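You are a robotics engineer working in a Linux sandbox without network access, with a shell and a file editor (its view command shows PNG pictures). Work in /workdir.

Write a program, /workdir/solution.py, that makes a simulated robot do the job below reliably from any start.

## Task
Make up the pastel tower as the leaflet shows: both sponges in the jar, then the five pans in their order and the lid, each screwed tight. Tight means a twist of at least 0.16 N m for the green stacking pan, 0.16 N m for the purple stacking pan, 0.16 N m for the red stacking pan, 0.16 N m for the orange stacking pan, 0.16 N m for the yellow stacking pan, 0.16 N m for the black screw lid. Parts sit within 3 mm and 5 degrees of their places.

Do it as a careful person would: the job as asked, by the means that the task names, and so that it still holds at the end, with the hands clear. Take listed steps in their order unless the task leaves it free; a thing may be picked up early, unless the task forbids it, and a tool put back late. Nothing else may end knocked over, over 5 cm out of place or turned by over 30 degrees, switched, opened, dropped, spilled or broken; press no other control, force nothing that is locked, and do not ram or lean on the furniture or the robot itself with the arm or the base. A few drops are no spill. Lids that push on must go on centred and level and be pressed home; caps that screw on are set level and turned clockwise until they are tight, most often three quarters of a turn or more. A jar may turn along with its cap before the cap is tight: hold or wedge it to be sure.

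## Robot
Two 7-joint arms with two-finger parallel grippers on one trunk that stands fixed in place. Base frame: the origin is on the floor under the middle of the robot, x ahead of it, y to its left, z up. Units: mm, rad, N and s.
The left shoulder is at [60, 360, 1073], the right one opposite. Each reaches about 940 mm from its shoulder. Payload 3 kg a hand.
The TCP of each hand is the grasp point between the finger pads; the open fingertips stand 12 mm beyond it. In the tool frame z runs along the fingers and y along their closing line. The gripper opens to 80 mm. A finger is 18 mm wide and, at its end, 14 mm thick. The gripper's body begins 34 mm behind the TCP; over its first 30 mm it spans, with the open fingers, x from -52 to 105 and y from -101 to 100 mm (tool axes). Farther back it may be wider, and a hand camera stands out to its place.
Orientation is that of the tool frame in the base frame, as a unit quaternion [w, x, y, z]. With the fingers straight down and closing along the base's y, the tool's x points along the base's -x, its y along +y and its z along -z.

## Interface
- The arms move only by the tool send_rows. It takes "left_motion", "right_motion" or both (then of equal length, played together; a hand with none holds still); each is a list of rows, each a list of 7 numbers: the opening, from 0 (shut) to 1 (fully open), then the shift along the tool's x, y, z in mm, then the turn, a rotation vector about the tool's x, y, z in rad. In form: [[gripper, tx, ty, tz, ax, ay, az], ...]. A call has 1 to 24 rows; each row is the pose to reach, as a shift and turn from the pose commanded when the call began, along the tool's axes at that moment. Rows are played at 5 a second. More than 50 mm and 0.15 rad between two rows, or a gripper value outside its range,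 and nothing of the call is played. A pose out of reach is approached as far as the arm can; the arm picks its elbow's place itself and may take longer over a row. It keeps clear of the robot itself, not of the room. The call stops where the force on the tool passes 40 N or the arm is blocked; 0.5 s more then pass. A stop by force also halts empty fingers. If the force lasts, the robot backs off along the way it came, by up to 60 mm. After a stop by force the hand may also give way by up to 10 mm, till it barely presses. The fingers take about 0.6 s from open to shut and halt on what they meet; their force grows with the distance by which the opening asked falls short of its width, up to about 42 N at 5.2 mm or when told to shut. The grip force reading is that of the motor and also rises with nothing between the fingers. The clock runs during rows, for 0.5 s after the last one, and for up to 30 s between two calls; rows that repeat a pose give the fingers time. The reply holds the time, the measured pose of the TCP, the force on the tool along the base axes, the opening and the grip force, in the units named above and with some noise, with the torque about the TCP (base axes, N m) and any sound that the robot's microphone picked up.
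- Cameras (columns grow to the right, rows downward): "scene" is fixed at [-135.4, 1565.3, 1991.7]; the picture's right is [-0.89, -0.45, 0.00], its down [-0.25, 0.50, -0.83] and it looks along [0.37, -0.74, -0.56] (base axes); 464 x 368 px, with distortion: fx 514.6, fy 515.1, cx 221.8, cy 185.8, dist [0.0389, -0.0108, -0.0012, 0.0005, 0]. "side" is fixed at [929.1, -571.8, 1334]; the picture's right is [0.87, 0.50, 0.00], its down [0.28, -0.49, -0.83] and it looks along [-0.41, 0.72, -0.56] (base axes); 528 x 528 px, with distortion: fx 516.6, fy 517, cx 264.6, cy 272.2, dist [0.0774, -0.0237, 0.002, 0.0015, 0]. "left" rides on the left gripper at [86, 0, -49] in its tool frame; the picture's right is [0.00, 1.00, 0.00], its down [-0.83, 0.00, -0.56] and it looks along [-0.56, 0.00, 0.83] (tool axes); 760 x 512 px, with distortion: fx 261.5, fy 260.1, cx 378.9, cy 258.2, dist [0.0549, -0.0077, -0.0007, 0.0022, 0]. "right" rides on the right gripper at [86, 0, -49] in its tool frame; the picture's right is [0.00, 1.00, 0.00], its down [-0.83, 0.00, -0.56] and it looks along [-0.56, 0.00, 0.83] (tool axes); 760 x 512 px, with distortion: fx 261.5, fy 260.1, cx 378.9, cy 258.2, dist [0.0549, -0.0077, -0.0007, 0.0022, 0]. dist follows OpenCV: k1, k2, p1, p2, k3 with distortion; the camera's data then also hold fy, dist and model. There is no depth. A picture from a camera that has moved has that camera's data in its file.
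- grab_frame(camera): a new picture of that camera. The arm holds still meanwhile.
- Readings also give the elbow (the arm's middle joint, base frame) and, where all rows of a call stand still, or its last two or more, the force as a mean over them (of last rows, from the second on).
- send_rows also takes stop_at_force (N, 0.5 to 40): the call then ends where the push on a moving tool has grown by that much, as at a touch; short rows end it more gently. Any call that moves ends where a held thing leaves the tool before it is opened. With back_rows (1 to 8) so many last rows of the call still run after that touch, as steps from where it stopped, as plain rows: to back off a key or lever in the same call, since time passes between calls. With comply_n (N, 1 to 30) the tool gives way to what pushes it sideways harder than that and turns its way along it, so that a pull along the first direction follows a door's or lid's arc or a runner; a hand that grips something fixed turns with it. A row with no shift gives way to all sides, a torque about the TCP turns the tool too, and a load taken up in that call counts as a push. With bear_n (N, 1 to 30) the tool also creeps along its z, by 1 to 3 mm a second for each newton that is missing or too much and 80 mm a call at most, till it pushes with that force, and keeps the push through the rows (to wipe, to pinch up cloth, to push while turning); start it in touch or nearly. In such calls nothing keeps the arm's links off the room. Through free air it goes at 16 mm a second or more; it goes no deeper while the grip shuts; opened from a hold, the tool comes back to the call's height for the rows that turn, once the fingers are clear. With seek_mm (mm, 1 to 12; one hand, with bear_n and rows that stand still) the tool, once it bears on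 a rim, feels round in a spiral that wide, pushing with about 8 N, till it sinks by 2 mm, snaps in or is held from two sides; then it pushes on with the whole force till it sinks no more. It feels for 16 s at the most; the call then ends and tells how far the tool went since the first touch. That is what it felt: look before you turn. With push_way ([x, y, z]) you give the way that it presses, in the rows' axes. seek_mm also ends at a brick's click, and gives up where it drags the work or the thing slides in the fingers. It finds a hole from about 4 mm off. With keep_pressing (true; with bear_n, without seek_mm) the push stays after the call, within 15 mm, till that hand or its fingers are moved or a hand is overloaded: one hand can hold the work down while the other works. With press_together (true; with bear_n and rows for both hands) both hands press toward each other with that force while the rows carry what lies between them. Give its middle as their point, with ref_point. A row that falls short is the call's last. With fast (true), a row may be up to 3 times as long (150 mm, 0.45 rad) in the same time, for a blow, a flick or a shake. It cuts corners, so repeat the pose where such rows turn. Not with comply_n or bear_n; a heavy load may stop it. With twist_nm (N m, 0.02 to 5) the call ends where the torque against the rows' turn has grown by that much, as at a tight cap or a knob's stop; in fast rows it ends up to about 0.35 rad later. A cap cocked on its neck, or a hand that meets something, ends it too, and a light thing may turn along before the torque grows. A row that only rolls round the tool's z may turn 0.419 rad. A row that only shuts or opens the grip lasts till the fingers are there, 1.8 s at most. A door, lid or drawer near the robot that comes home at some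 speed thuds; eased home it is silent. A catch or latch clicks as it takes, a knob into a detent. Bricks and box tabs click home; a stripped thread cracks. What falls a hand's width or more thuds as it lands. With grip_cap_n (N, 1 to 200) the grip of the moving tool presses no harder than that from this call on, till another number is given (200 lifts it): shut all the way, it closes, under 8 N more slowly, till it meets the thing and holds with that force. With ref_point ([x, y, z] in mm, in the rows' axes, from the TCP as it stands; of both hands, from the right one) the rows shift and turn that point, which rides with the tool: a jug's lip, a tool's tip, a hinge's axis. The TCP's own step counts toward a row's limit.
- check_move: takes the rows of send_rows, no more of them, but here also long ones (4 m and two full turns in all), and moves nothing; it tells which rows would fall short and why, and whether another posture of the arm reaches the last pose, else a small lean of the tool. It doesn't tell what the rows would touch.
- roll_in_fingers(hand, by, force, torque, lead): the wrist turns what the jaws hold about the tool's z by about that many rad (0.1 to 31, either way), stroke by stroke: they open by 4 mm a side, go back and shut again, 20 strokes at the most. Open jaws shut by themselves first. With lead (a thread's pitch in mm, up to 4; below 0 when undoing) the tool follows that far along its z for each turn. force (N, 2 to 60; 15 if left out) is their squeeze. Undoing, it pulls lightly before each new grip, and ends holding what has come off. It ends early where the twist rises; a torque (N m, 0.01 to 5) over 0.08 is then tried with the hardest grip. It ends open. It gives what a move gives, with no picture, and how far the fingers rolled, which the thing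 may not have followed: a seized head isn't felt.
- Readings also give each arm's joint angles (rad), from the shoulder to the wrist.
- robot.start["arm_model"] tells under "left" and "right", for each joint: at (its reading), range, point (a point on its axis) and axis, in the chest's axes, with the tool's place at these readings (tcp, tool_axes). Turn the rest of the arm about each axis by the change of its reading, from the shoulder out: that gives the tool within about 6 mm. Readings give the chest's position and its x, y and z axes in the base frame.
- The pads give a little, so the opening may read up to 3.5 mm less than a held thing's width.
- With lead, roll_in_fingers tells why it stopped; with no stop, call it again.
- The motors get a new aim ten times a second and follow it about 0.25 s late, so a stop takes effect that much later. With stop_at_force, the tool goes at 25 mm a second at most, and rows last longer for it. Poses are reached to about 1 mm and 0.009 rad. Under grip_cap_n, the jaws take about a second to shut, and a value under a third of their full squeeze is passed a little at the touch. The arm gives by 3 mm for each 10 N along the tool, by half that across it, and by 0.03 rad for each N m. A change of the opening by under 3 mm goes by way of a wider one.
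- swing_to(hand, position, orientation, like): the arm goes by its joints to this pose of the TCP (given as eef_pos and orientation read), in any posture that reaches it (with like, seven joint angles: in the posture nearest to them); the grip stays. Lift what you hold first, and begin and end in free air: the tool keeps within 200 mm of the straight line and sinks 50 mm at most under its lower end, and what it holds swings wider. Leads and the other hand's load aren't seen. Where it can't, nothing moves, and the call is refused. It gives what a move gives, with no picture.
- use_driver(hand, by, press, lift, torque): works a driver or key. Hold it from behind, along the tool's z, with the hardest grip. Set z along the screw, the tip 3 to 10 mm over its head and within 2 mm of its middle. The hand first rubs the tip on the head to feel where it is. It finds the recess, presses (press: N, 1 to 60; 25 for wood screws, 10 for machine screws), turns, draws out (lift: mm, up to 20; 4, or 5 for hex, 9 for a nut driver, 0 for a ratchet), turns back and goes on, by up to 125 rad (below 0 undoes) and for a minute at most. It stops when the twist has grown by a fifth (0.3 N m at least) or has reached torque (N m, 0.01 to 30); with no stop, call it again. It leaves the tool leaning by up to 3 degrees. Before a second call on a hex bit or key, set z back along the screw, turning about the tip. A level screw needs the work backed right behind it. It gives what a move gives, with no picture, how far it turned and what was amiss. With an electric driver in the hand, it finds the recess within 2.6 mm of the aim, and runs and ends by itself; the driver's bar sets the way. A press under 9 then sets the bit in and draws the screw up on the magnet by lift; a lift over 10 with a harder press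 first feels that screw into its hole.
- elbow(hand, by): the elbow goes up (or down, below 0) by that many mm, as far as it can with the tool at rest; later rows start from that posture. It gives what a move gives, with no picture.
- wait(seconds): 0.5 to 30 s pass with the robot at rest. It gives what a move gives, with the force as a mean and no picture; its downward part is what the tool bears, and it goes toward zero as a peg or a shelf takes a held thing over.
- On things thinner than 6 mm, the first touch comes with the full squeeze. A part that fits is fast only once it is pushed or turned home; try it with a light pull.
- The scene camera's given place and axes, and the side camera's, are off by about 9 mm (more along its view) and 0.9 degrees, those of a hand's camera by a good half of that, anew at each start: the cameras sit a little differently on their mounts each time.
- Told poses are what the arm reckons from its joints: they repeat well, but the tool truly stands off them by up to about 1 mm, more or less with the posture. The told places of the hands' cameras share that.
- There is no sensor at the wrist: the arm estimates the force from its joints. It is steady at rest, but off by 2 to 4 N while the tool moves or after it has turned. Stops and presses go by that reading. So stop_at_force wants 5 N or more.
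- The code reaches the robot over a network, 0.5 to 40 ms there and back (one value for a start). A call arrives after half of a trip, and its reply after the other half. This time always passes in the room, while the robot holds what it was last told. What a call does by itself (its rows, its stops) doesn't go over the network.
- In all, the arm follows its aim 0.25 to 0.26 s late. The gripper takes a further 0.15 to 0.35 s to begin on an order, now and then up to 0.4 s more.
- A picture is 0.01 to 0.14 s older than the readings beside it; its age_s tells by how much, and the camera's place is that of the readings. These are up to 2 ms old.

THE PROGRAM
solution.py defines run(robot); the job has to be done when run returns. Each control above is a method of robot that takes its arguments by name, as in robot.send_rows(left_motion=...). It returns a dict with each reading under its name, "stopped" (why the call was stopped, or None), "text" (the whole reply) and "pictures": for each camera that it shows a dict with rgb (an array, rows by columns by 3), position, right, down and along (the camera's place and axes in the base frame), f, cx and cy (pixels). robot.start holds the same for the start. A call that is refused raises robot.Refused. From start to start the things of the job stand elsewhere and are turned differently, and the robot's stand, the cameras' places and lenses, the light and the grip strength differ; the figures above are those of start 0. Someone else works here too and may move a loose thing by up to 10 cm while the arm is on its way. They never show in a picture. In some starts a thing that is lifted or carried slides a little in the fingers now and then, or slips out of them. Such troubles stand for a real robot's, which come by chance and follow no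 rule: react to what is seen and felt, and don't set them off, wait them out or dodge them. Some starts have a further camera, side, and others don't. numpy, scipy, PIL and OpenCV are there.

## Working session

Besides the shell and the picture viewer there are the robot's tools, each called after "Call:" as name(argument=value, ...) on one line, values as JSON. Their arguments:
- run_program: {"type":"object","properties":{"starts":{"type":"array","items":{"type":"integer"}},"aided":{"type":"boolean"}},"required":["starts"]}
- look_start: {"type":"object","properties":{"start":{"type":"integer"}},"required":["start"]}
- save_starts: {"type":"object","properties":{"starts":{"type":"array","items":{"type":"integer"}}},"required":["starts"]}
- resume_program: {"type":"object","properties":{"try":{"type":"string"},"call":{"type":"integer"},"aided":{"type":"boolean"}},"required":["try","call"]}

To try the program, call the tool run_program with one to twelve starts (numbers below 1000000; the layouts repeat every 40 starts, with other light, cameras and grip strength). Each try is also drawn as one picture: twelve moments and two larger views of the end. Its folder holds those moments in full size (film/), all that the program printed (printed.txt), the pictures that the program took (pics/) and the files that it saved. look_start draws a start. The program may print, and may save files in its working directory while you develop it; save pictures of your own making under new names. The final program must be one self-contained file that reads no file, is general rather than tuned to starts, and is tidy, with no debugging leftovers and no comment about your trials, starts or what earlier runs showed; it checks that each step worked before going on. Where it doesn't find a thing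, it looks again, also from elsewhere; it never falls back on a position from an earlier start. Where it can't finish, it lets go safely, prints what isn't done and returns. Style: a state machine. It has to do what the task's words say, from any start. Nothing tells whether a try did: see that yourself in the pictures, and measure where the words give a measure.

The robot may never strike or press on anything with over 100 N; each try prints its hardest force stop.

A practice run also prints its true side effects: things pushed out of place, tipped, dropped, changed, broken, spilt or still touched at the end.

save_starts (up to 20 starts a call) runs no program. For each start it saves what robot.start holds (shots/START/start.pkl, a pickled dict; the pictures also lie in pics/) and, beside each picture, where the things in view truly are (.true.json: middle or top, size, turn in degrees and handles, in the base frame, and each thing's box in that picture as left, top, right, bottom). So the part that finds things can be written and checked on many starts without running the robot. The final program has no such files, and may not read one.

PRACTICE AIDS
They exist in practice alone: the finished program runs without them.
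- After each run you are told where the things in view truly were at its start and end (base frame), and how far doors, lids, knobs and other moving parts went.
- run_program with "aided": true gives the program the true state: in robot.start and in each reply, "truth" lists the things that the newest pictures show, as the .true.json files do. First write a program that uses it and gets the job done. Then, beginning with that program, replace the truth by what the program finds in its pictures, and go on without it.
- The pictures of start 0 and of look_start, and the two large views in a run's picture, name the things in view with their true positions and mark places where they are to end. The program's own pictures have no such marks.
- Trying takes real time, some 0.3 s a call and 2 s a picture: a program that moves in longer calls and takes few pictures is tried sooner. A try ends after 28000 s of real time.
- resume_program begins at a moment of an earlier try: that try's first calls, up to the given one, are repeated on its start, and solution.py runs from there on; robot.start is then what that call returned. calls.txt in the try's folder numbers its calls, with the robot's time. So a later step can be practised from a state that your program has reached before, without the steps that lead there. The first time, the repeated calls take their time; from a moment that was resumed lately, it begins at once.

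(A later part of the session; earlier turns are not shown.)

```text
truly, at the start (base frame, mm): sponge jar middle [603.0, -162.0, 757.0], turned 0.0 degrees; round tinting sponge middle [710.0, -131.0, 747.0], turned 166.0 degrees; round tinting sponge middle [506.0, -103.0, 747.0], turned -152.0 degrees; green stacking pan middle [757.0, -318.0, 750.0], turned -37.0 degrees; purple stacking pan middle [776.0, 5.0, 750.0], turned 131.0 degrees; red stacking pan middle [531.0, -284.0, 750.0], turned -15.0 degrees; orange stacking pan middle [738.0, 100.0, 750.0], turned -100.0 degrees; yellow stacking pan middle [565.0, 17.0, 750.0], turned 74.0 degrees; black screw lid middle [665.0, -270.0, 746.0], turned 177.0 degrees; small petal middle [542.0, 300.0, 772.0], turned 0.0 degrees; crepe leaf middle [664.0, 315.0, 770.0], turned 0.0 degrees; small petal middle [542.0, 350.0, 772.0], turned 0.0 degrees; small petal middle [542.0, 400.0, 772.0], turned 0.0 degrees; crepe leaf middle [664.0, 385.0, 770.0], turned 0.0 degrees; petal drying bar middle [638.0, 350.0, 750.0], turned -90.0 degrees; petal drying bar middle [528.0, 400.0, 750.0], turned -90.0 degrees
truly, at the end (base frame, mm): sponge jar middle [603.0, -162.0, 757.0], turned 0.0 degrees; round tinting sponge middle [710.0, -131.0, 747.0], turned 166.0 degrees; round tinting sponge middle [506.0, -106.0, 747.0], turned -152.0 degrees; green stacking pan middle [757.0, -318.0, 750.0], turned -37.0 degrees; purple stacking pan middle [776.0, 5.0, 750.0], turned 131.0 degrees; red stacking pan middle [531.0, -284.0, 750.0], turned -15.0 degrees; orange stacking pan middle [738.0, 100.0, 750.0], turned -100.0 degrees; yellow stacking pan middle [496.0, -86.0, 757.0], turned 84.0 degrees; black screw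 lid middle [665.0, -270.0, 746.0], turned 177.0 degrees; small petal middle [542.0, 300.0, 772.0], turned 0.0 degrees; leaflet middle [947.0, -84.0, 873.0], turned -86.0 degrees; crepe leaf middle [664.0, 315.0, 770.0], turned 0.0 degrees; small petal middle [542.0, 350.0, 772.0], turned 0.0 degrees; petal drying bar middle [638.0, 350.0, 750.0], turned -90.0 degrees
right green stacki gf 40.9 [-0.18 -0.1   3.9 ] t0 w54.8 -> [-0.49 -0.61  3.9 ] t0 w54.8 
LOST red stacking pan at [ 532.5 -286.1  835.7] 0.0
   >> ['right hand out of reach, approached as far as the arm can: row 1 (row 1: joint 7 at its end (1 is at the shoulder); short by 1.0 mm and 0.122 rad)']
right red stacking gf 29.7 [ 2.15 -1.95 85.69] t0 w0.0 -> [ 2.15 -1.95 85.69] t0 w0.0 [531.0, -284.0, 750.0]
LOST black screw lid at [ 532.5 -286.1  835.7] 0.0
   >> ['right hand out of reach, approached as far as the arm can: row 1 (row 1: joint 7 at its end (1 is at the shoulder); short by 10.0 mm and 0.122 rad)']
right black screw  gf 32.0 [ 21.45 131.37  90.23] t0 w0.0 -> [ 21.45 131.37  90.23] t0 w0.0 [665.0, -270.0, 746.0]
LOST sponge jar at [ 602.6 -162.4  833.6] 0.0
   >> ['right hand out of reach, approached as far as the arm can: row 1 (row 1: joint 7 at its end (1 is at the shoulder); short by 1.0 mm and 0.122 rad)']
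right sponge jar gf 29.0 [ 0.61 -0.01 76.6 ] t0 w0.0 -> [ 0.61 -0.01 76.6 ] t0 w0.0 [603.0, -162.0, 757.0]
LOST round tinting sponge at [ 602.6 -162.4  833.6] 0.0
   >> ['right hand out of reach, approached as far as the arm can: row 1 (row 1: joint 7 at its end (1 is at the shoulder); short by 9.0 mm and 0.122 rad)']
right round tintin gf 8.0 [ 25.99 108.41  87.13] t0 w0.0 -> [ 25.99 108.41  87.13] t0 w0.0 [710.0, -131.0, 747.0]
LOST round tinting sponge at [ 602.6 -162.4  833.6] 0.0
   >> ['right hand out of reach, approached as far as the arm can: row 1 (row 1: joint 7 at its end (1 is at the shoulder); short by 9.0 mm and 0.122 rad)']
right round tintin gf 7.8 [ 64.63 -93.84  85.89] t0 w0.0 -> [ 64.63 -93.84  85.89] t0 w0.0 [506.0, -103.0, 747.0]
LOST yellow stacking pan at [506.2 -76.6 846.1] 54.0
   >> ['stops so far: 1, the hardest at 40 N', 'stopped in row 3 (right hand): the force on the tool passed its limit at 40 N (the readings are from after the stop); the commanded pose is now the measured one']
left yellow stack gf 40.8 [ 0.02 -0.2   4.1 ] t0 w54.0 -> [ 0.17 -0.4   4.1 ] t1 w54.0 [506.0, -77.0, 842.0]

start 4: the program did not end by itself; ended at 23485 s after 33353 calls; force stops 0; side effects: none; picture: runs/012_start4/film.png
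truly, at the start (base frame, mm): sponge jar middle [704.0, 274.0, 757.0], turned -95.0 degrees; round tinting sponge middle [514.0, -189.0, 747.0], turned 86.0 degrees; round tinting sponge middle [498.0, 5.0, 747.0], turned -29.0 degrees; green stacking pan middle [737.0, -60.0, 750.0], turned -71.0 degrees; purple stacking pan middle [538.0, -86.0, 750.0], turned -66.0 degrees; red stacking pan middle [523.0, -272.0, 750.0], turned 136.0 degrees; orange stacking pan middle [607.0, 10.0, 750.0], turned 10.0 degrees; yellow stacking pan middle [656.0, 103.0, 750.0], turned 25.0 degrees; black screw lid middle [725.0, -164.0, 746.0], turned -6.0 degrees; leaflet middle [912.0, -100.0, 873.0], turned -89.0 degrees; small petal middle [492.0, 350.0, 772.0], turned 0.0 degrees; small petal middle [492.0, 400.0, 772.0], turned 0.0 degrees; crepe leaf middle [614.0, 365.0, 770.0], turned 0.0 degrees; small petal middle [492.0, 450.0, 772.0], turned 0.0 degrees; crepe leaf middle [614.0, 435.0, 770.0], turned 0.0 degrees; petal drying bar middle [588.0, 400.0, 750.0], turned -90.0 degrees
truly, at the end (base frame, mm): sponge jar middle [704.0, 274.0, 757.0], turned -95.0 degrees; round tinting sponge middle [514.0, -189.0, 747.0], turned 86.0 degrees; round tinting sponge middle [498.0, 5.0, 747.0], turned -29.0 degrees; green stacking pan middle [737.0, -60.0, 750.0], turned -71.0 degrees; purple stacking pan middle [538.0, -86.0, 750.0], turned -66.0 degrees; red stacking pan middle [523.0, -272.0, 750.0], turned 136.0 degrees; orange stacking pan middle [607.0, 10.0, 750.0], turned 10.0 degrees; yellow stacking pan middle [656.0, 103.0, 750.0], turned 25.0 degrees; black screw lid middle [725.0, -164.0, 746.0], turned -6.0 degrees; small petal middle [492.0, 400.0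, 772.0], turned 0.0 degrees; small petal middle [492.0, 450.0, 772.0], turned 0.0 degrees; small petal middle [492.0, 350.0, 772.0], turned 0.0 degrees; small petal middle [492.0, 500.0, 772.0], turned 0.0 degrees; petal drying bar middle [478.0, 450.0, 750.0], turned -90.0 degrees; small petal middle [492.0, 550.0, 772.0], turned 0.0 degrees; crepe leaf middle [614.0, 435.0, 770.0], turned 0.0 degrees
LOST red stacking pan at [ 523.4 -272.3  834.5] 0.0
   >> ['right hand out of reach, approached as far as the arm can: row 1 (row 1: joint 7 at its end (1 is at the shoulder); short by 1.0 mm and 0.105 rad)']
right red stacking gf 17.7 [ 0.18 -0.52 84.5 ] t0 w0.0 -> [ 0.18 -0.52 84.5 ] t0 w0.0 [523.0, -272.0, 750.0]
LOST round tinting sponge at [ 523.3 -272.3  834.3] 0.0
   >> ['right hand out of reach, approached as far as the arm can: row 1 (row 1: joint 7 at its end (1 is at the shoulder); short by 6.0 mm and 0.105 rad)']
right round tintin gf 0.1 [83.12 -9.89 87.4 ] t0 w0.0 -> [83.12 -9.89 87.4 ] t0 w0.0 [514.0, -189.0, 747.0]

start 5: the program did not end by itself; ended at 23477 s after 31643 calls; force stops 0; side effects: none; picture: runs/012_start5/film.png
truly, at the start (base frame, mm): sponge jar middle [484.0, 68.0, 757.0], turned -99.0 degrees; round tinting sponge middle [499.0, -44.0, 747.0], turned -116.0 degrees; round tinting sponge middle [736.0, -102.0, 747.0], turned -100.0 degrees; green stacking pan middle [647.0, -172.0, 750.0], turned 61.0 degrees; purple stacking pan middle [635.0, 123.0, 750.0], turned 36.0 degrees; red stacking pan middle [503.0, -270.0, 750.0], turned -160.0 degrees; orange stacking pan middle [574.0, 228.0, 750.0], turned 76.0 degrees; yellow stacking pan middle [708.0, 2.0, 750.0], turned -178.0 degrees; black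 screw lid middle [611.0, -48.0, 746.0], turned 59.0 degrees; crepe leaf middle [614.0, 365.0, 770.0], turned 0.0 degrees; small petal middle [492.0, 350.0, 772.0], turned 0.0 degrees; small petal middle [492.0, 400.0, 772.0], turned 0.0 degrees; crepe leaf middle [614.0, 435.0, 770.0], turned 0.0 degrees; petal drying bar middle [588.0, 400.0, 750.0], turned -90.0 degrees; leaflet middle [909.0, -56.0, 873.0], turned -81.0 degrees; small petal middle [492.0, 450.0, 772.0], turned 0.0 degrees
truly, at the end (base frame, mm): sponge jar middle [484.0, 68.0, 757.0], turned -99.0 degrees; round tinting sponge middle [499.0, -44.0, 747.0], turned -116.0 degrees; round tinting sponge middle [736.0, -102.0, 747.0], turned -100.0 degrees; green stacking pan middle [647.0, -172.0, 750.0], turned 61.0 degrees; purple stacking pan middle [635.0, 123.0, 750.0], turned 36.0 degrees; red stacking pan middle [503.0, -270.0, 750.0], turned -160.0 degrees; orange stacking pan middle [574.0, 228.0, 750.0], turned 76.0 degrees; yellow stacking pan middle [708.0, 2.0, 750.0], turned -178.0 degrees; black screw lid middle [611.0, -48.0, 746.0], turned 59.0 degrees; small petal middle [492.0, 400.0, 772.0], turned 0.0 degrees; small petal middle [492.0, 350.0, 772.0], turned 0.0 degrees; small petal middle [492.0, 450.0, 772.0], turned 0.0 degrees; petal drying bar middle [478.0, 450.0, 750.0], turned -90.0 degrees; crepe leaf middle [614.0, 365.0, 770.0], turned 0.0 degrees; crepe leaf middle [614.0, 435.0, 770.0], turned 0.0 degrees; petal drying bar middle [588.0, 400.0, 750.0], turned -90.0 degrees
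LOST red stacking pan at [ 504.4 -271.4  834.9] 0.0
   >> ['right hand out of reach, approached as far as the arm can: row 1 (row 1: joint 7 at its end (1 is at the shoulder); short by 1.0 mm and 0.122 rad)']
right red stacking gf 25.7 [ 1.55 -1.84 84.89] t0 w0.0 -> [ 1.55 -1.74 84.89] t0 w0.0 [503.0, -270.0, 750.0]
LOST green stacking pan at [ 504.8 -271.7  834.9] 0.0
   >> ['right hand out of reach, approached as far as the arm can: row 1 (row 1: joint 7 at its end (1 is at the shoulder); short by 13.0 mm and 0.122 rad)']
right green stacki gf 25.8 [ 97.4  143.51  85.37] t0 w0.0 -> [ 97.4  143.51  85.37] t0 w0.0 [647.0, -172.0, 750.0]

start 6: the program ran to its end; ended at 200 s after 164 calls; force stops 0; side effects: none; picture: runs/012_start6/film.png
truly, at the start (base frame, mm): sponge jar middle [762.0, -81.0, 757.0], turned 59.0 degrees; round tinting sponge middle [668.0, -123.0, 747.0], turned -86.0 degrees; round tinting sponge middle [579.0, -95.0, 747.0], turned -168.0 degrees; green stacking pan middle [670.0, -38.0, 750.0], turned -23.0 degrees; purple stacking pan middle [504.0, -28.0, 750.0], turned 89.0 degrees; red stacking pan middle [521.0, 155.0, 750.0], turned 94.0 degrees; orange stacking pan middle [671.0, 79.0, 750.0], turned -81.0 degrees; yellow stacking pan middle [709.0, 200.0, 750.0], turned -150.0 degrees; black screw lid middle [779.0, 39.0, 746.0], turned 48.0 degrees; small petal middle [542.0, 400.0, 772.0], turned 0.0 degrees; crepe leaf middle [664.0, 415.0, 770.0], turned 0.0 degrees; small petal middle [542.0, 450.0, 772.0], turned 0.0 degrees; petal drying bar middle [638.0, 450.0, 750.0], turned -90.0 degrees; small petal middle [542.0, 500.0, 772.0], turned 0.0 degrees; crepe leaf middle [664.0, 485.0,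 770.0], turned 0.0 degrees; petal drying bar middle [528.0, 500.0, 750.0], turned -90.0 degrees
truly, at the end (base frame, mm): sponge jar middle [762.0, -81.0, 757.0], turned 59.0 degrees; round tinting sponge middle [668.0, -123.0, 747.0], turned -86.0 degrees; round tinting sponge middle [580.0, -95.0, 747.0], turned -168.0 degrees; green stacking pan middle [670.0, -38.0, 750.0], turned -23.0 degrees; purple stacking pan middle [504.0, -28.0, 750.0], turned 89.0 degrees; red stacking pan middle [522.0, 155.0, 750.0], turned 94.0 degrees; orange stacking pan middle [671.0, 79.0, 750.0], turned -80.0 degrees; yellow stacking pan middle [709.0, 198.0, 750.0], turned -150.0 degrees; black screw lid middle [779.0, 39.0, 746.0], turned 48.0 degrees; crepe leaf middle [664.0, 415.0, 770.0], turned 0.0 degrees; small petal middle [542.0, 400.0, 772.0], turned 0.0 degrees; petal drying bar middle [638.0, 450.0, 750.0], turned -90.0 degrees; leaflet middle [978.0, 54.0, 873.0], turned -90.0 degrees; crepe leaf middle [664.0, 485.0, 770.0], turned 0.0 degrees; small petal middle [542.0, 450.0, 772.0], turned 0.0 degrees; small petal middle [542.0, 500.0, 772.0], turned 0.0 degrees
right round tintin gf 8.5 [-0.08 -0.   10.7 ] t0 w38.4 -> [-0.42 -0.32 10.2 ] t0 w38.4 
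right round tintin gf 8.7 [-0.12 -0.18 11.3 ] t0 w38.4 -> [-0.55  0.2  11.2 ] t0 w38.4 
right sponge jar gf 30.7 [0.1 0.1 4.6] t0 w55.2 -> [ 0.39 -0.31  5.1 ] t0 w55.2 
right green stacki gf 29.8 [-0.09 -0.4   3.8 ] t0 w54.7 -> [-0.8  -0.51  4.4 ] t0 w54.7 
right purple stack gf 29.8 [-0.09  0.3   3.8 ] t0 w55.2 -> [-0.1  0.2  3.6] t0 w55.2 
left black screw  gf 29.9 [ 0.5  -0.53  8.4 ] t0 w54.7 -> [-0.3  -1.42  8.4 ] t0 w54.7 
left orange stack gf 29.6 [ 0.1  -0.31  3.5 ] t0 w54.5 -> [ 0.89 -1.11  3.9 ] t0 w54.5 
left red stacking gf 29.7 [-0.2  -1.39  3.7 ] t0 w55.2 -> [-0.7  -1.28  3.81] t0 w55.2 
left yellow stack gf 29.8 [ 0.2 -1.3  3.3] t0 w54.3 -> [-0.2 -0.7  3.5] t0 w54.3

start 7: the program ran to its end; ended at 189 s after 156 calls; force stops 1, the hardest at 40 N; side effects: none; picture: runs/012_start7/film.png
truly, at the start (base frame, mm): sponge jar middle [652.0, -29.0, 757.0], turned -151.0 degrees; round tinting sponge middle [550.0, -52.0, 747.0], turned -62.0 degrees; round tinting sponge middle [410.0, -121.0, 747.0], turned -51.0 degrees; green stacking pan middle [557.0, -165.0, 750.0], turned -52.0 degrees; purple stacking pan middle [520.0, 249.0, 750.0], turned -140.0 degrees; red stacking pan middle [401.0, -16.0, 750.0], turned -112.0 degrees; orange stacking pan middle [518.0, 50.0, 750.0], turned 31.0 degrees; yellow stacking pan middle [669.0, 101.0, 750.0], turned 174.0 degrees; black screw lid middle [652.0, -177.0, 746.0], turned -76.0 degrees; crepe leaf middle [564.0, 415.0, 770.0], turned 0.0 degrees; leaflet middle [860.0, 92.0, 873.0], turned -102.0 degrees; small petal middle [442.0, 400.0, 772.0], turned 0.0 degrees; petal drying bar middle [538.0, 450.0, 750.0], turned -90.0 degrees; crepe leaf middle [564.0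, 485.0, 770.0], turned 0.0 degrees; small petal middle [442.0, 450.0, 772.0], turned 0.0 degrees; small petal middle [442.0, 500.0, 772.0], turned 0.0 degrees
truly, at the end (base frame, mm): sponge jar middle [652.0, -29.0, 757.0], turned -151.0 degrees; round tinting sponge middle [550.0, -52.0, 747.0], turned -63.0 degrees; round tinting sponge middle [410.0, -121.0, 747.0], turned -51.0 degrees; green stacking pan middle [556.0, -164.0, 750.0], turned -52.0 degrees; purple stacking pan middle [520.0, 249.0, 750.0], turned -140.0 degrees; red stacking pan middle [401.0, -16.0, 750.0], turned -112.0 degrees; orange stacking pan middle [518.0, 50.0, 750.0], turned 31.0 degrees; yellow stacking pan middle [669.0, 102.0, 750.0], turned 174.0 degrees; black screw lid middle [653.0, -177.0, 746.0], turned -76.0 degrees; crepe leaf middle [564.0, 415.0, 770.0], turned 0.0 degrees; small petal middle [442.0, 400.0, 772.0], turned 0.0 degrees; petal drying bar middle [538.0, 450.0, 750.0], turned -90.0 degrees; small petal middle [442.0, 450.0, 772.0], turned 0.0 degrees; crepe leaf middle [564.0, 485.0, 770.0], turned 0.0 degrees; small petal middle [442.0, 500.0, 772.0], turned 0.0 degrees; petal drying bar middle [428.0, 500.0, 750.0], turned -90.0 degrees
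right black screw  gf 39.1 [-0.33 -0.    8.3 ] t0 w53.8 -> [-0.23  0.2   7.4 ] t0 w53.8 
right green stacki gf 38.9 [-0.11  0.3   3.8 ] t0 w54.6 -> [ 0.29 -0.3   3.7 ] t0 w54.6 
right round tintin gf 10.6 [-0.32  0.2  10.5 ] t0 w37.8 -> [ 0.26 -0.12 10.8 ] t0 w37.8 
right round tintin gf 11.1 [-0.34 -0.   11.2 ] t0 w38.2 -> [-0.32 -0.3  10.8 ] t0 w38.2 
right sponge jar gf 38.8 [-0.4  0.1  5.2] t0 w54.4 -> [-0.5   0.39  5.3 ] t0 w54.4 
LOST red stacking pan at [401.3 -16.2 823.3] 0.0
   >> ['right hand out of reach, approached as far as the arm can: row 1 (row 1: joint 7 at its end (1 is at the shoulder); short by 3.0 mm and 0.105 rad)']
right red stacking gf 30.0 [ 0.4  -0.01 73.3 ] t0 w0.0 -> [ 0.4  -0.01 73.3 ] t0 w0.0 [401.0, -16.0, 750.0]
LOST orange stacking pan at [510.3  75.9 835.2] 0.0
   >> ['left hand out of reach, approached as far as the arm can: row 1 (row 1: the arm would meet the other arm; short by 31.0 mm and 0.0 rad)', 'stops so far: 1, the hardest at 40 N']
left orange stack gf 26.4 [ -7.87 -28.07  83.2 ] t0 w0.0 -> [ -7.87 -25.56  85.29] t0 w0.0 [518.0, 50.0, 750.0]
left yellow stack gf 38.9 [-0.2   0.79  3.6 ] t0 w54.4 -> [-1.1   0.09  3.8 ] t0 w54.6 
left purple stack gf 38.6 [-0.1   0.88  4.  ] t0 w54.6 -> [0.39 0.89 4.1 ] t0 w54.6

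start 8: the program ran to its end; ended at 179 s after 149 calls; force stops 2, the hardest at 61 N; side effects: none; picture: runs/012_start8/film.png
truly, at the start (base frame, mm): sponge jar middle [631.0, 299.0, 757.0], turned 73.0 degrees; round tinting sponge middle [649.0, -171.0, 747.0], turned -156.0 degrees; round tinting sponge middle [496.0, -140.0, 747.0], turned -28.0 degrees; green stacking pan middle [608.0, 52.0, 750.0], turned 7.0 degrees; purple stacking pan middle [438.0, -10.0, 750.0], turned 172.0 degrees; red stacking pan middle [573.0, -46.0, 750.0], turned 145.0 degrees; orange stacking pan middle [508.0, 97.0, 750.0], turned 84.0 degrees; yellow stacking pan middle [672.0, 148.0, 750.0], turned 172.0 degrees; black screw lid middle [678.0, -99.0, 746.0], turned 81.0 degrees; small petal middle [442.0, 450.0, 772.0], turned 0.0 degrees; crepe leaf middle [564.0, 465.0, 770.0], turned 0.0 degrees; small petal middle [442.0, 500.0, 772.0], turned 0.0 degrees; petal drying bar middle [538.0, 500.0, 750.0], turned -90.0 degrees; crepe leaf middle [564.0, 535.0, 770.0], turned 0.0 degrees; small petal middle [442.0, 550.0, 772.0], turned 0.0 degrees; petal drying bar middle [428.0, 550.0, 750.0], turned -90.0 degrees
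truly, at the end (base frame, mm): sponge jar middle [632.0, 298.0, 757.0], turned 73.0 degrees; round tinting sponge middle [648.0, -172.0, 747.0], turned -155.0 degrees; round tinting sponge middle [496.0, -141.0, 747.0], turned -27.0 degrees; green stacking pan middle [608.0, 52.0, 750.0], turned 7.0 degrees; purple stacking pan middle [438.0, -10.0, 750.0], turned 172.0 degrees; red stacking pan middle [573.0, -46.0, 750.0], turned 145.0 degrees; orange stacking pan middle [508.0, 97.0, 750.0], turned 84.0 degrees; yellow stacking pan middle [670.0, 147.0, 750.0], turned 173.0 degrees; black screw lid middle [678.0, -100.0, 746.0], turned 81.0 degrees; crepe leaf middle [564.0, 465.0, 770.0], turned 0.0 degrees; petal drying bar middle [538.0, 500.0, 750.0], turned -90.0 degrees; small petal middle [442.0, 450.0, 772.0], turned 0.0 degrees; crepe leaf middle [564.0, 535.0, 770.0], turned 0.0 degrees; small petal middle [442.0, 500.0, 772.0], turned 0.0 degrees; leaflet middle [877.0, 122.0, 873.0], turned -74.0 degrees; small petal middle [442.0, 550.0, 772.0], turned 0.0 degrees
right round tintin gf 8.5 [ 1.72 -0.48 11.3 ] t0 w37.7 -> [ 1.5 -1.4 11.3] t0 w37.7 
right round tintin gf 8.8 [ 0.18 -0.78 11.4 ] t1 w37.7 -> [ 0.9  -0.22 11.  ] t0 w37.7 
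right black screw  gf 31.8 [ 0.7 -1.4  6.9] t0 w54.5 -> [ 0.7  -0.79  7.3 ] t0 w54.5 
LOST red stacking pan at [574.3 -46.8 830.9] 0.0
   >> ['right hand out of reach, approached as far as the arm can: row 1 (row 1: joint 7 at its end (1 is at the shoulder); short by 2.0 mm and 0.105 rad)']
right red stacking gf 25.5 [ 1.33 -1.29 80.99] t0 w0.0 -> [ 1.32 -1.29 80.89] t0 w0.0 [573.0, -46.0, 750.0]
LOST purple stacking pan at [574.3 -48.3 830.7] 0.0
   >> ['right hand out of reach, approached as far as the arm can: row 1 (row 1: joint 7 at its end (1 is at the shoulder); short by 12.0 mm and 0.105 rad)']
right purple stack gf 25.1 [  67.54 -124.73   80.29] t0 w0.0 -> [  67.44 -124.75   80.29] t0 w0.0 [438.0, -10.0, 750.0]
LOST green stacking pan at [600.7  73.2 785. ] 0.0
   >> ['left hand out of reach, approached as far as the arm can: row 1 (row 1: the arm would meet the other arm; short by 34.0 mm and 0.017 rad)', 'stops so far: 2, the hardest at 61 N']
left green stacki gf 24.7 [ -7.21 -20.35  35.46] t0 w0.0 -> [ -7.21 -20.45  35.46] t0 w0.0 [608.0, 52.0, 750.0]
LOST orange stacking pan at [600.3  73.2 789.5] 0.0
   >> ['left hand out of reach, approached as far as the arm can: row 1 (row 1: the arm would meet the other arm; short by 38.0 mm and 0.0 rad)', 'stops so far: 2, the hardest at 61 N']
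left orange stack gf 24.9 [92.49 24.76 38.46] t0 w0.0 -> [92.49 24.76 38.46] t0 w0.0 [508.0, 97.0, 750.0]
left yellow stack gf 31.8 [0.49 0.38 4.3 ] t0 w54.5 -> [0.33 0.33 4.3 ] t1 w54.5 
left sponge jar gf 32.0 [0.29 0.42 5.1 ] t0 w53.0 -> [-0.31 -0.47  4.9 ] t0 w53.0

start 9: the program ran to its end; ended at 175 s after 146 calls; force stops 0; side effects: none; picture: runs/012_start9/film.png
truly, at the start (base frame, mm): sponge jar middle [654.0, -158.0, 757.0], turned 31.0 degrees; round tinting sponge middle [693.0, -66.0, 747.0], turned 135.0 degrees; round tinting sponge middle [753.0, -185.0, 747.0], turned 6.0 degrees; green stacking pan middle [842.0, -338.0, 750.0], turned 160.0 degrees; purple stacking pan middle [593.0, -368.0, 750.0], turned -116.0 degrees; red stacking pan middle [586.0, -253.0, 750.0], turned 27.0 degrees; orange stacking pan middle [528.0, 42.0, 750.0], turned 2.0 degrees; yellow stacking pan middle [723.0, 183.0, 750.0], turned -1.0 degrees; black screw lid middle [549.0, -55.0, 746.0], turned 26.0 degrees; small petal middle [542.0, 250.0, 772.0], turned 0.0 degrees; small petal middle [542.0, 300.0, 772.0], turned 0.0 degrees; crepe leaf middle [664.0, 265.0, 770.0], turned 0.0 degrees; small petal middle [542.0, 350.0, 772.0], turned 0.0 degrees; petal drying bar middle [638.0, 300.0, 750.0], turned -90.0 degrees; petal drying bar middle [528.0, 350.0, 750.0], turned -90.0 degrees; crepe leaf middle [664.0, 335.0, 770.0], turned 0.0 degrees
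truly, at the end (base frame, mm): sponge jar middle [654.0, -158.0, 757.0], turned 31.0 degrees; round tinting sponge middle [693.0, -66.0, 747.0], turned 135.0 degrees; round tinting sponge middle [753.0, -185.0, 747.0], turned 6.0 degrees; green stacking pan middle [842.0, -337.0, 750.0], turned 160.0 degrees; purple stacking pan middle [593.0, -367.0, 750.0], turned -116.0 degrees; red stacking pan middle [586.0, -253.0, 750.0], turned 27.0 degrees; orange stacking pan middle [528.0, 42.0, 750.0], turned 2.0 degrees; yellow stacking pan middle [723.0, 183.0, 750.0], turned -1.0 degrees; black screw lid middle [549.0, -55.0, 746.0], turned 26.0 degrees; crepe leaf middle [664.0, 265.0, 770.0], turned 0.0 degrees; petal drying bar middle [638.0, 300.0, 750.0], turned -90.0 degrees; crepe leaf middle [664.0, 335.0, 770.0], turned 0.0 degrees; small petal middle [542.0, 250.0, 772.0], turned 0.0 degrees; small petal middle [542.0, 300.0, 772.0], turned 0.0 degrees; small petal middle [542.0, 350.0, 772.0], turned 0.0 degrees; large flower centre middle [648.0, 420.0, 751.0], turned -90.0 degrees
right purple stack gf 44.3 [0.21 0.98 3.9 ] t0 w54.8 -> [-0.59  0.28  3.9 ] t0 w54.8 
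right green stacki gf 43.8 [0.01 1.49 3.7 ] t0 w54.8 -> [-0.28  1.57  4.51] t0 w54.8 
LOST red stacking pan at [ 586.1 -253.2  835.3] 0.0
   >> ['right hand out of reach, approached as far as the arm can: row 1 (row 1: joint 7 at its end (1 is at the shoulder); short by 1.0 mm and 0.122 rad)']
right red stacking gf 33.5 [ 0.19 -0.21 85.3 ] t0 w0.0 -> [ 0.19 -0.11 85.3 ] t0 w0.0 [586.0, -253.0, 750.0]
LOST round tinting sponge at [ 586.1 -253.2  835.3] 0.0
   >> ['right hand out of reach, approached as far as the arm can: row 1 (row 1: joint 7 at its end (1 is at the shoulder); short by 13.0 mm and 0.122 rad)']
right round tintin gf 12.0 [ 76.14 163.43  88.3 ] t0 w0.0 -> [ 76.14 163.43  88.3 ] t0 w0.0 [753.0, -185.0, 747.0]
LOST sponge jar at [ 654.6 -158.2  835. ] 0.0
   >> ['right hand out of reach, approached as far as the arm can: row 1 (row 1: joint 7 at its end (1 is at the shoulder); short by 1.0 mm and 0.122 rad)']
right sponge jar gf 34.1 [ 0.4  -0.61 78.  ] t0 w0.0 -> [ 0.4  -0.61 78.  ] t0 w0.0 [654.0, -158.0, 757.0]
LOST round tinting sponge at [ 654.6 -158.2  835. ] 0.0
   >> ['right hand out of reach, approached as far as the arm can: row 1 (row 1: joint 7 at its end (1 is at the shoulder); short by 7.0 mm and 0.122 rad)']
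right round tintin gf 8.6 [93.6  35.51 87.74] t0 w0.0 -> [93.6  35.51 87.74] t0 w0.0 [693.0, -66.0, 747.0]
LOST black screw lid at [ 654.6 -158.2  835. ] 0.0
   >> ['right hand out of reach, approached as far as the arm can: row 1 (row 1: joint 7 at its end (1 is at the shoulder); short by 11.0 mm and 0.122 rad)']
right black screw  gf 34.4 [ 100.12 -108.76   88.71] t0 w0.0 -> [ 100.12 -108.76   88.71] t0 w0.0 [549.0, -55.0, 746.0]
left orange stack gf 43.8 [0.11 0.11 3.6 ] t0 w53.9 -> [0.   0.49 3.8 ] t0 w53.9 
left yellow stack gf 44.0 [-0.19 -0.1   3.8 ] t0 w55.1 -> [-0.18  0.3   7.7 ] t0 w54.8

start 10: the program ran to its end; ended at 204 s after 165 calls; force stops 0; side effects: none; picture: runs/012_start10/film.png
truly, at the start (base frame, mm): sponge jar middle [690.0, -133.0, 757.0], turned -93.0 degrees; round tinting sponge middle [548.0, 7.0, 747.0], turned -137.0 degrees; round tinting sponge middle [400.0, -191.0, 747.0], turned 57.0 degrees; green stacking pan middle [639.0, -335.0, 750.0], turned -26.0 degrees; purple stacking pan middle [509.0, -113.0, 750.0], turned 26.0 degrees; red stacking pan middle [430.0, 37.0, 750.0], turned 92.0 degrees; orange stacking pan middle [540.0, 194.0, 750.0], turned -39.0 degrees; yellow stacking pan middle [711.0, 78.0, 750.0], turned 49.0 degrees; black screw lid middle [600.0, -190.0, 746.0], turned 57.0 degrees; crepe leaf middle [564.0, 315.0, 770.0], turned 0.0 degrees; small petal middle [442.0, 300.0, 772.0], turned 0.0 degrees; small petal middle [442.0, 350.0, 772.0], turned 0.0 degrees; crepe leaf middle [564.0, 385.0, 770.0], turned 0.0 degrees; petal drying bar middle [538.0, 350.0, 750.0], turned -90.0 degrees; small petal middle [442.0, 400.0, 772.0], turned 0.0 degrees; petal drying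 bar middle [428.0, 400.0, 750.0], turned -90.0 degrees
truly, at the end (base frame, mm): sponge jar middle [690.0, -132.0, 757.0], turned -93.0 degrees; round tinting sponge middle [548.0, 6.0, 747.0], turned -128.0 degrees; round tinting sponge middle [401.0, -192.0, 747.0], turned 47.0 degrees; green stacking pan middle [714.0, -316.0, 750.0], turned -26.0 degrees; purple stacking pan middle [508.0, -114.0, 750.0], turned 27.0 degrees; red stacking pan middle [430.0, 38.0, 750.0], turned 92.0 degrees; orange stacking pan middle [538.0, 195.0, 750.0], turned -37.0 degrees; yellow stacking pan middle [711.0, 79.0, 750.0], turned 49.0 degrees; black screw lid middle [600.0, -190.0, 746.0], turned 57.0 degrees; crepe leaf middle [564.0, 315.0, 770.0], turned 0.0 degrees; small petal middle [442.0, 300.0, 772.0], turned 0.0 degrees; petal drying bar middle [538.0, 350.0, 750.0], turned -90.0 degrees; small petal middle [442.0, 350.0, 772.0], turned 0.0 degrees; crepe leaf middle [564.0, 385.0, 770.0], turned 0.0 degrees; small petal middle [442.0, 400.0, 772.0], turned 0.0 degrees; petal drying bar middle [428.0, 400.0, 750.0], turned -90.0 degrees
MOVED(hover) green stacking pan [ 639. -335.  750.] [714.0, -316.0, 750.0]
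right green stacki gf 43.9 [-0.11 -0.38  4.6 ] t0 w54.1 -> [-0.51  0.01  5.4 ] t0 w54.1 
right round tintin gf 11.5 [-1.64 -0.2  10.41] t0 w38.0 -> [-1.2   0.13 10.8 ] t0 w38.0 
right black screw  gf 44.0 [-0.49  0.37  6.7 ] t0 w54.8 -> [-0.09 -0.33  6.6 ] t0 w54.8 
right sponge jar gf 44.3 [-0.61  0.1   5.  ] t0 w55.1 -> [-0.98 -0.01  5.4 ] t0 w55.1 
right purple stack gf 44.1 [-0.88 -0.21  3.3 ] t0 w54.1 -> [-0.5   0.08  3.3 ] t0 w54.1 
left round tintin gf 10.6 [-1.18  0.03 11.6 ] t0 w38.0 -> [-1.1   0.45 12.1 ] t1 w37.6 
left red stacking gf 44.4 [0.5  0.68 4.4 ] t0 w54.8 -> [1.59 0.08 4.3 ] t0 w54.8 
left yellow stack gf 43.9 [0.7  0.68 4.4 ] t0 w54.5 -> [1.2  0.48 4.9 ] t0 w54.5 
left orange stack gf 44.2 [ 0.13 -0.39  5.  ] t0 w54.5 -> [-0.28  0.13  5.8 ] t0 w54.5

start 11: the program ran to its end; ended at 159 s after 135 calls; force stops 0; side effects: none; picture: runs/012_start11/film.png
truly, at the start (base frame, mm): sponge jar middle [563.0, 152.0, 757.0], turned 99.0 degrees; round tinting sponge middle [698.0, -153.0, 747.0], turned 23.0 degrees; round tinting sponge middle [625.0, 45.0, 747.0], turned -44.0 degrees; green stacking pan middle [722.0, -62.0, 750.0], turned 89.0 degrees; purple stacking pan middle [667.0, 139.0, 750.0], turned 6.0 degrees; red stacking pan middle [618.0, -215.0, 750.0], turned 64.0 degrees; orange stacking pan middle [724.0, 294.0, 750.0], turned 15.0 degrees; yellow stacking pan middle [615.0, -46.0, 750.0], turned -172.0 degrees; black screw lid middle [805.0, -90.0, 746.0], turned -172.0 degrees; small petal middle [592.0, 400.0, 772.0], turned 0.0 degrees; small petal middle [592.0, 450.0, 772.0], turned 0.0 degrees; small petal middle [592.0, 500.0, 772.0], turned 0.0 degrees; crepe leaf middle [714.0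, 415.0, 770.0], turned 0.0 degrees; petal drying bar middle [578.0, 500.0, 750.0], turned -90.0 degrees; crepe leaf middle [714.0, 485.0, 770.0], turned 0.0 degrees; small petal middle [592.0, 550.0, 772.0], turned 0.0 degrees
truly, at the end (base frame, mm): sponge jar middle [563.0, 152.0, 757.0], turned 99.0 degrees; round tinting sponge middle [698.0, -153.0, 747.0], turned 23.0 degrees; round tinting sponge middle [559.0, 75.0, 747.0], turned -44.0 degrees; green stacking pan middle [722.0, -62.0, 750.0], turned 89.0 degrees; purple stacking pan middle [667.0, 140.0, 750.0], turned 5.0 degrees; red stacking pan middle [618.0, -215.0, 750.0], turned 64.0 degrees; orange stacking pan middle [724.0, 294.0, 750.0], turned 15.0 degrees; yellow stacking pan middle [615.0, -46.0, 750.0], turned -172.0 degrees; black screw lid middle [805.0, -90.0, 746.0], turned -172.0 degrees; crepe leaf middle [714.0, 415.0, 770.0], turned 0.0 degrees; small petal middle [592.0, 400.0, 772.0], turned 0.0 degrees; petal drying bar middle [688.0, 450.0, 750.0], turned -90.0 degrees; crepe leaf middle [714.0, 485.0, 770.0], turned 0.0 degrees; small petal middle [592.0, 450.0, 772.0], turned 0.0 degrees; small petal middle [592.0, 500.0, 772.0], turned 0.0 degrees; petal drying bar middle [578.0, 500.0, 750.0], turned -90.0 degrees
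LOST red stacking pan at [ 618.6 -216.7  835. ] 0.0
   >> ['right hand out of reach, approached as far as the arm can: row 1 (row 1: joint 7 at its end (1 is at the shoulder); short by 1.0 mm and 0.122 rad)']
right red stacking gf 19.0 [ 1.67 -1.14 85.  ] t0 w0.0 -> [ 1.67 -1.14 85.  ] t0 w0.0 [618.0, -215.0, 750.0]
LOST round tinting sponge at [ 618.6 -216.7  835. ] 0.0
   >> ['right hand out of reach, approached as far as the arm can: row 1 (row 1: joint 7 at its end (1 is at the shoulder); short by 7.0 mm and 0.122 rad)']
right round tintin gf 10.9 [66.57 76.51 88.44] t0 w0.0 -> [66.57 76.51 88.44] t0 w0.0 [698.0, -153.0, 747.0]
LOST green stacking pan at [ 618.3 -214.7  835.4] 0.0
   >> ['right hand out of reach, approached as far as the arm can: row 1 (row 1: joint 7 at its end (1 is at the shoulder); short by 12.0 mm and 0.105 rad)']
right green stacki gf 16.4 [158.39  97.16  85.57] t0 w0.0 -> [156.68  97.09  85.97] t0 w0.0 [722.0, -62.0, 750.0]
LOST yellow stacking pan at [ 618.2 -214.8  835.3] 0.0
   >> ['right hand out of reach, approached as far as the arm can: row 1 (row 1: joint 7 at its end (1 is at the shoulder); short by 12.0 mm and 0.122 rad)']
right yellow stack gf 18.9 [168.53 -10.36  85.26] t0 w0.0 -> [168.53 -10.36  85.26] t0 w0.0 [615.0, -46.0, 750.0]
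MOVED(hover) round tinting sponge [625.  45. 747.] [559.0, 75.0, 747.0]
left round tintin gf 8.7 [-0.5  -0.68 10.8 ] t0 w38.1 -> [-1.52 -0.18 10.  ] t0 w38.1 
left purple stack gf 23.8 [-1.11 -0.69  3.8 ] t0 w54.6 -> [-1.42 -0.48  4.4 ] t0 w54.6 
left sponge jar gf 23.8 [-0.07 -0.2   5.2 ] t0 w54.9 -> [0.93 0.1  5.19] t0 w54.9 
left orange stack gf 23.4 [0.7 1.4 4.6] t0 w54.0 -> [1.19 0.92 5.  ] t0 w54.0
```

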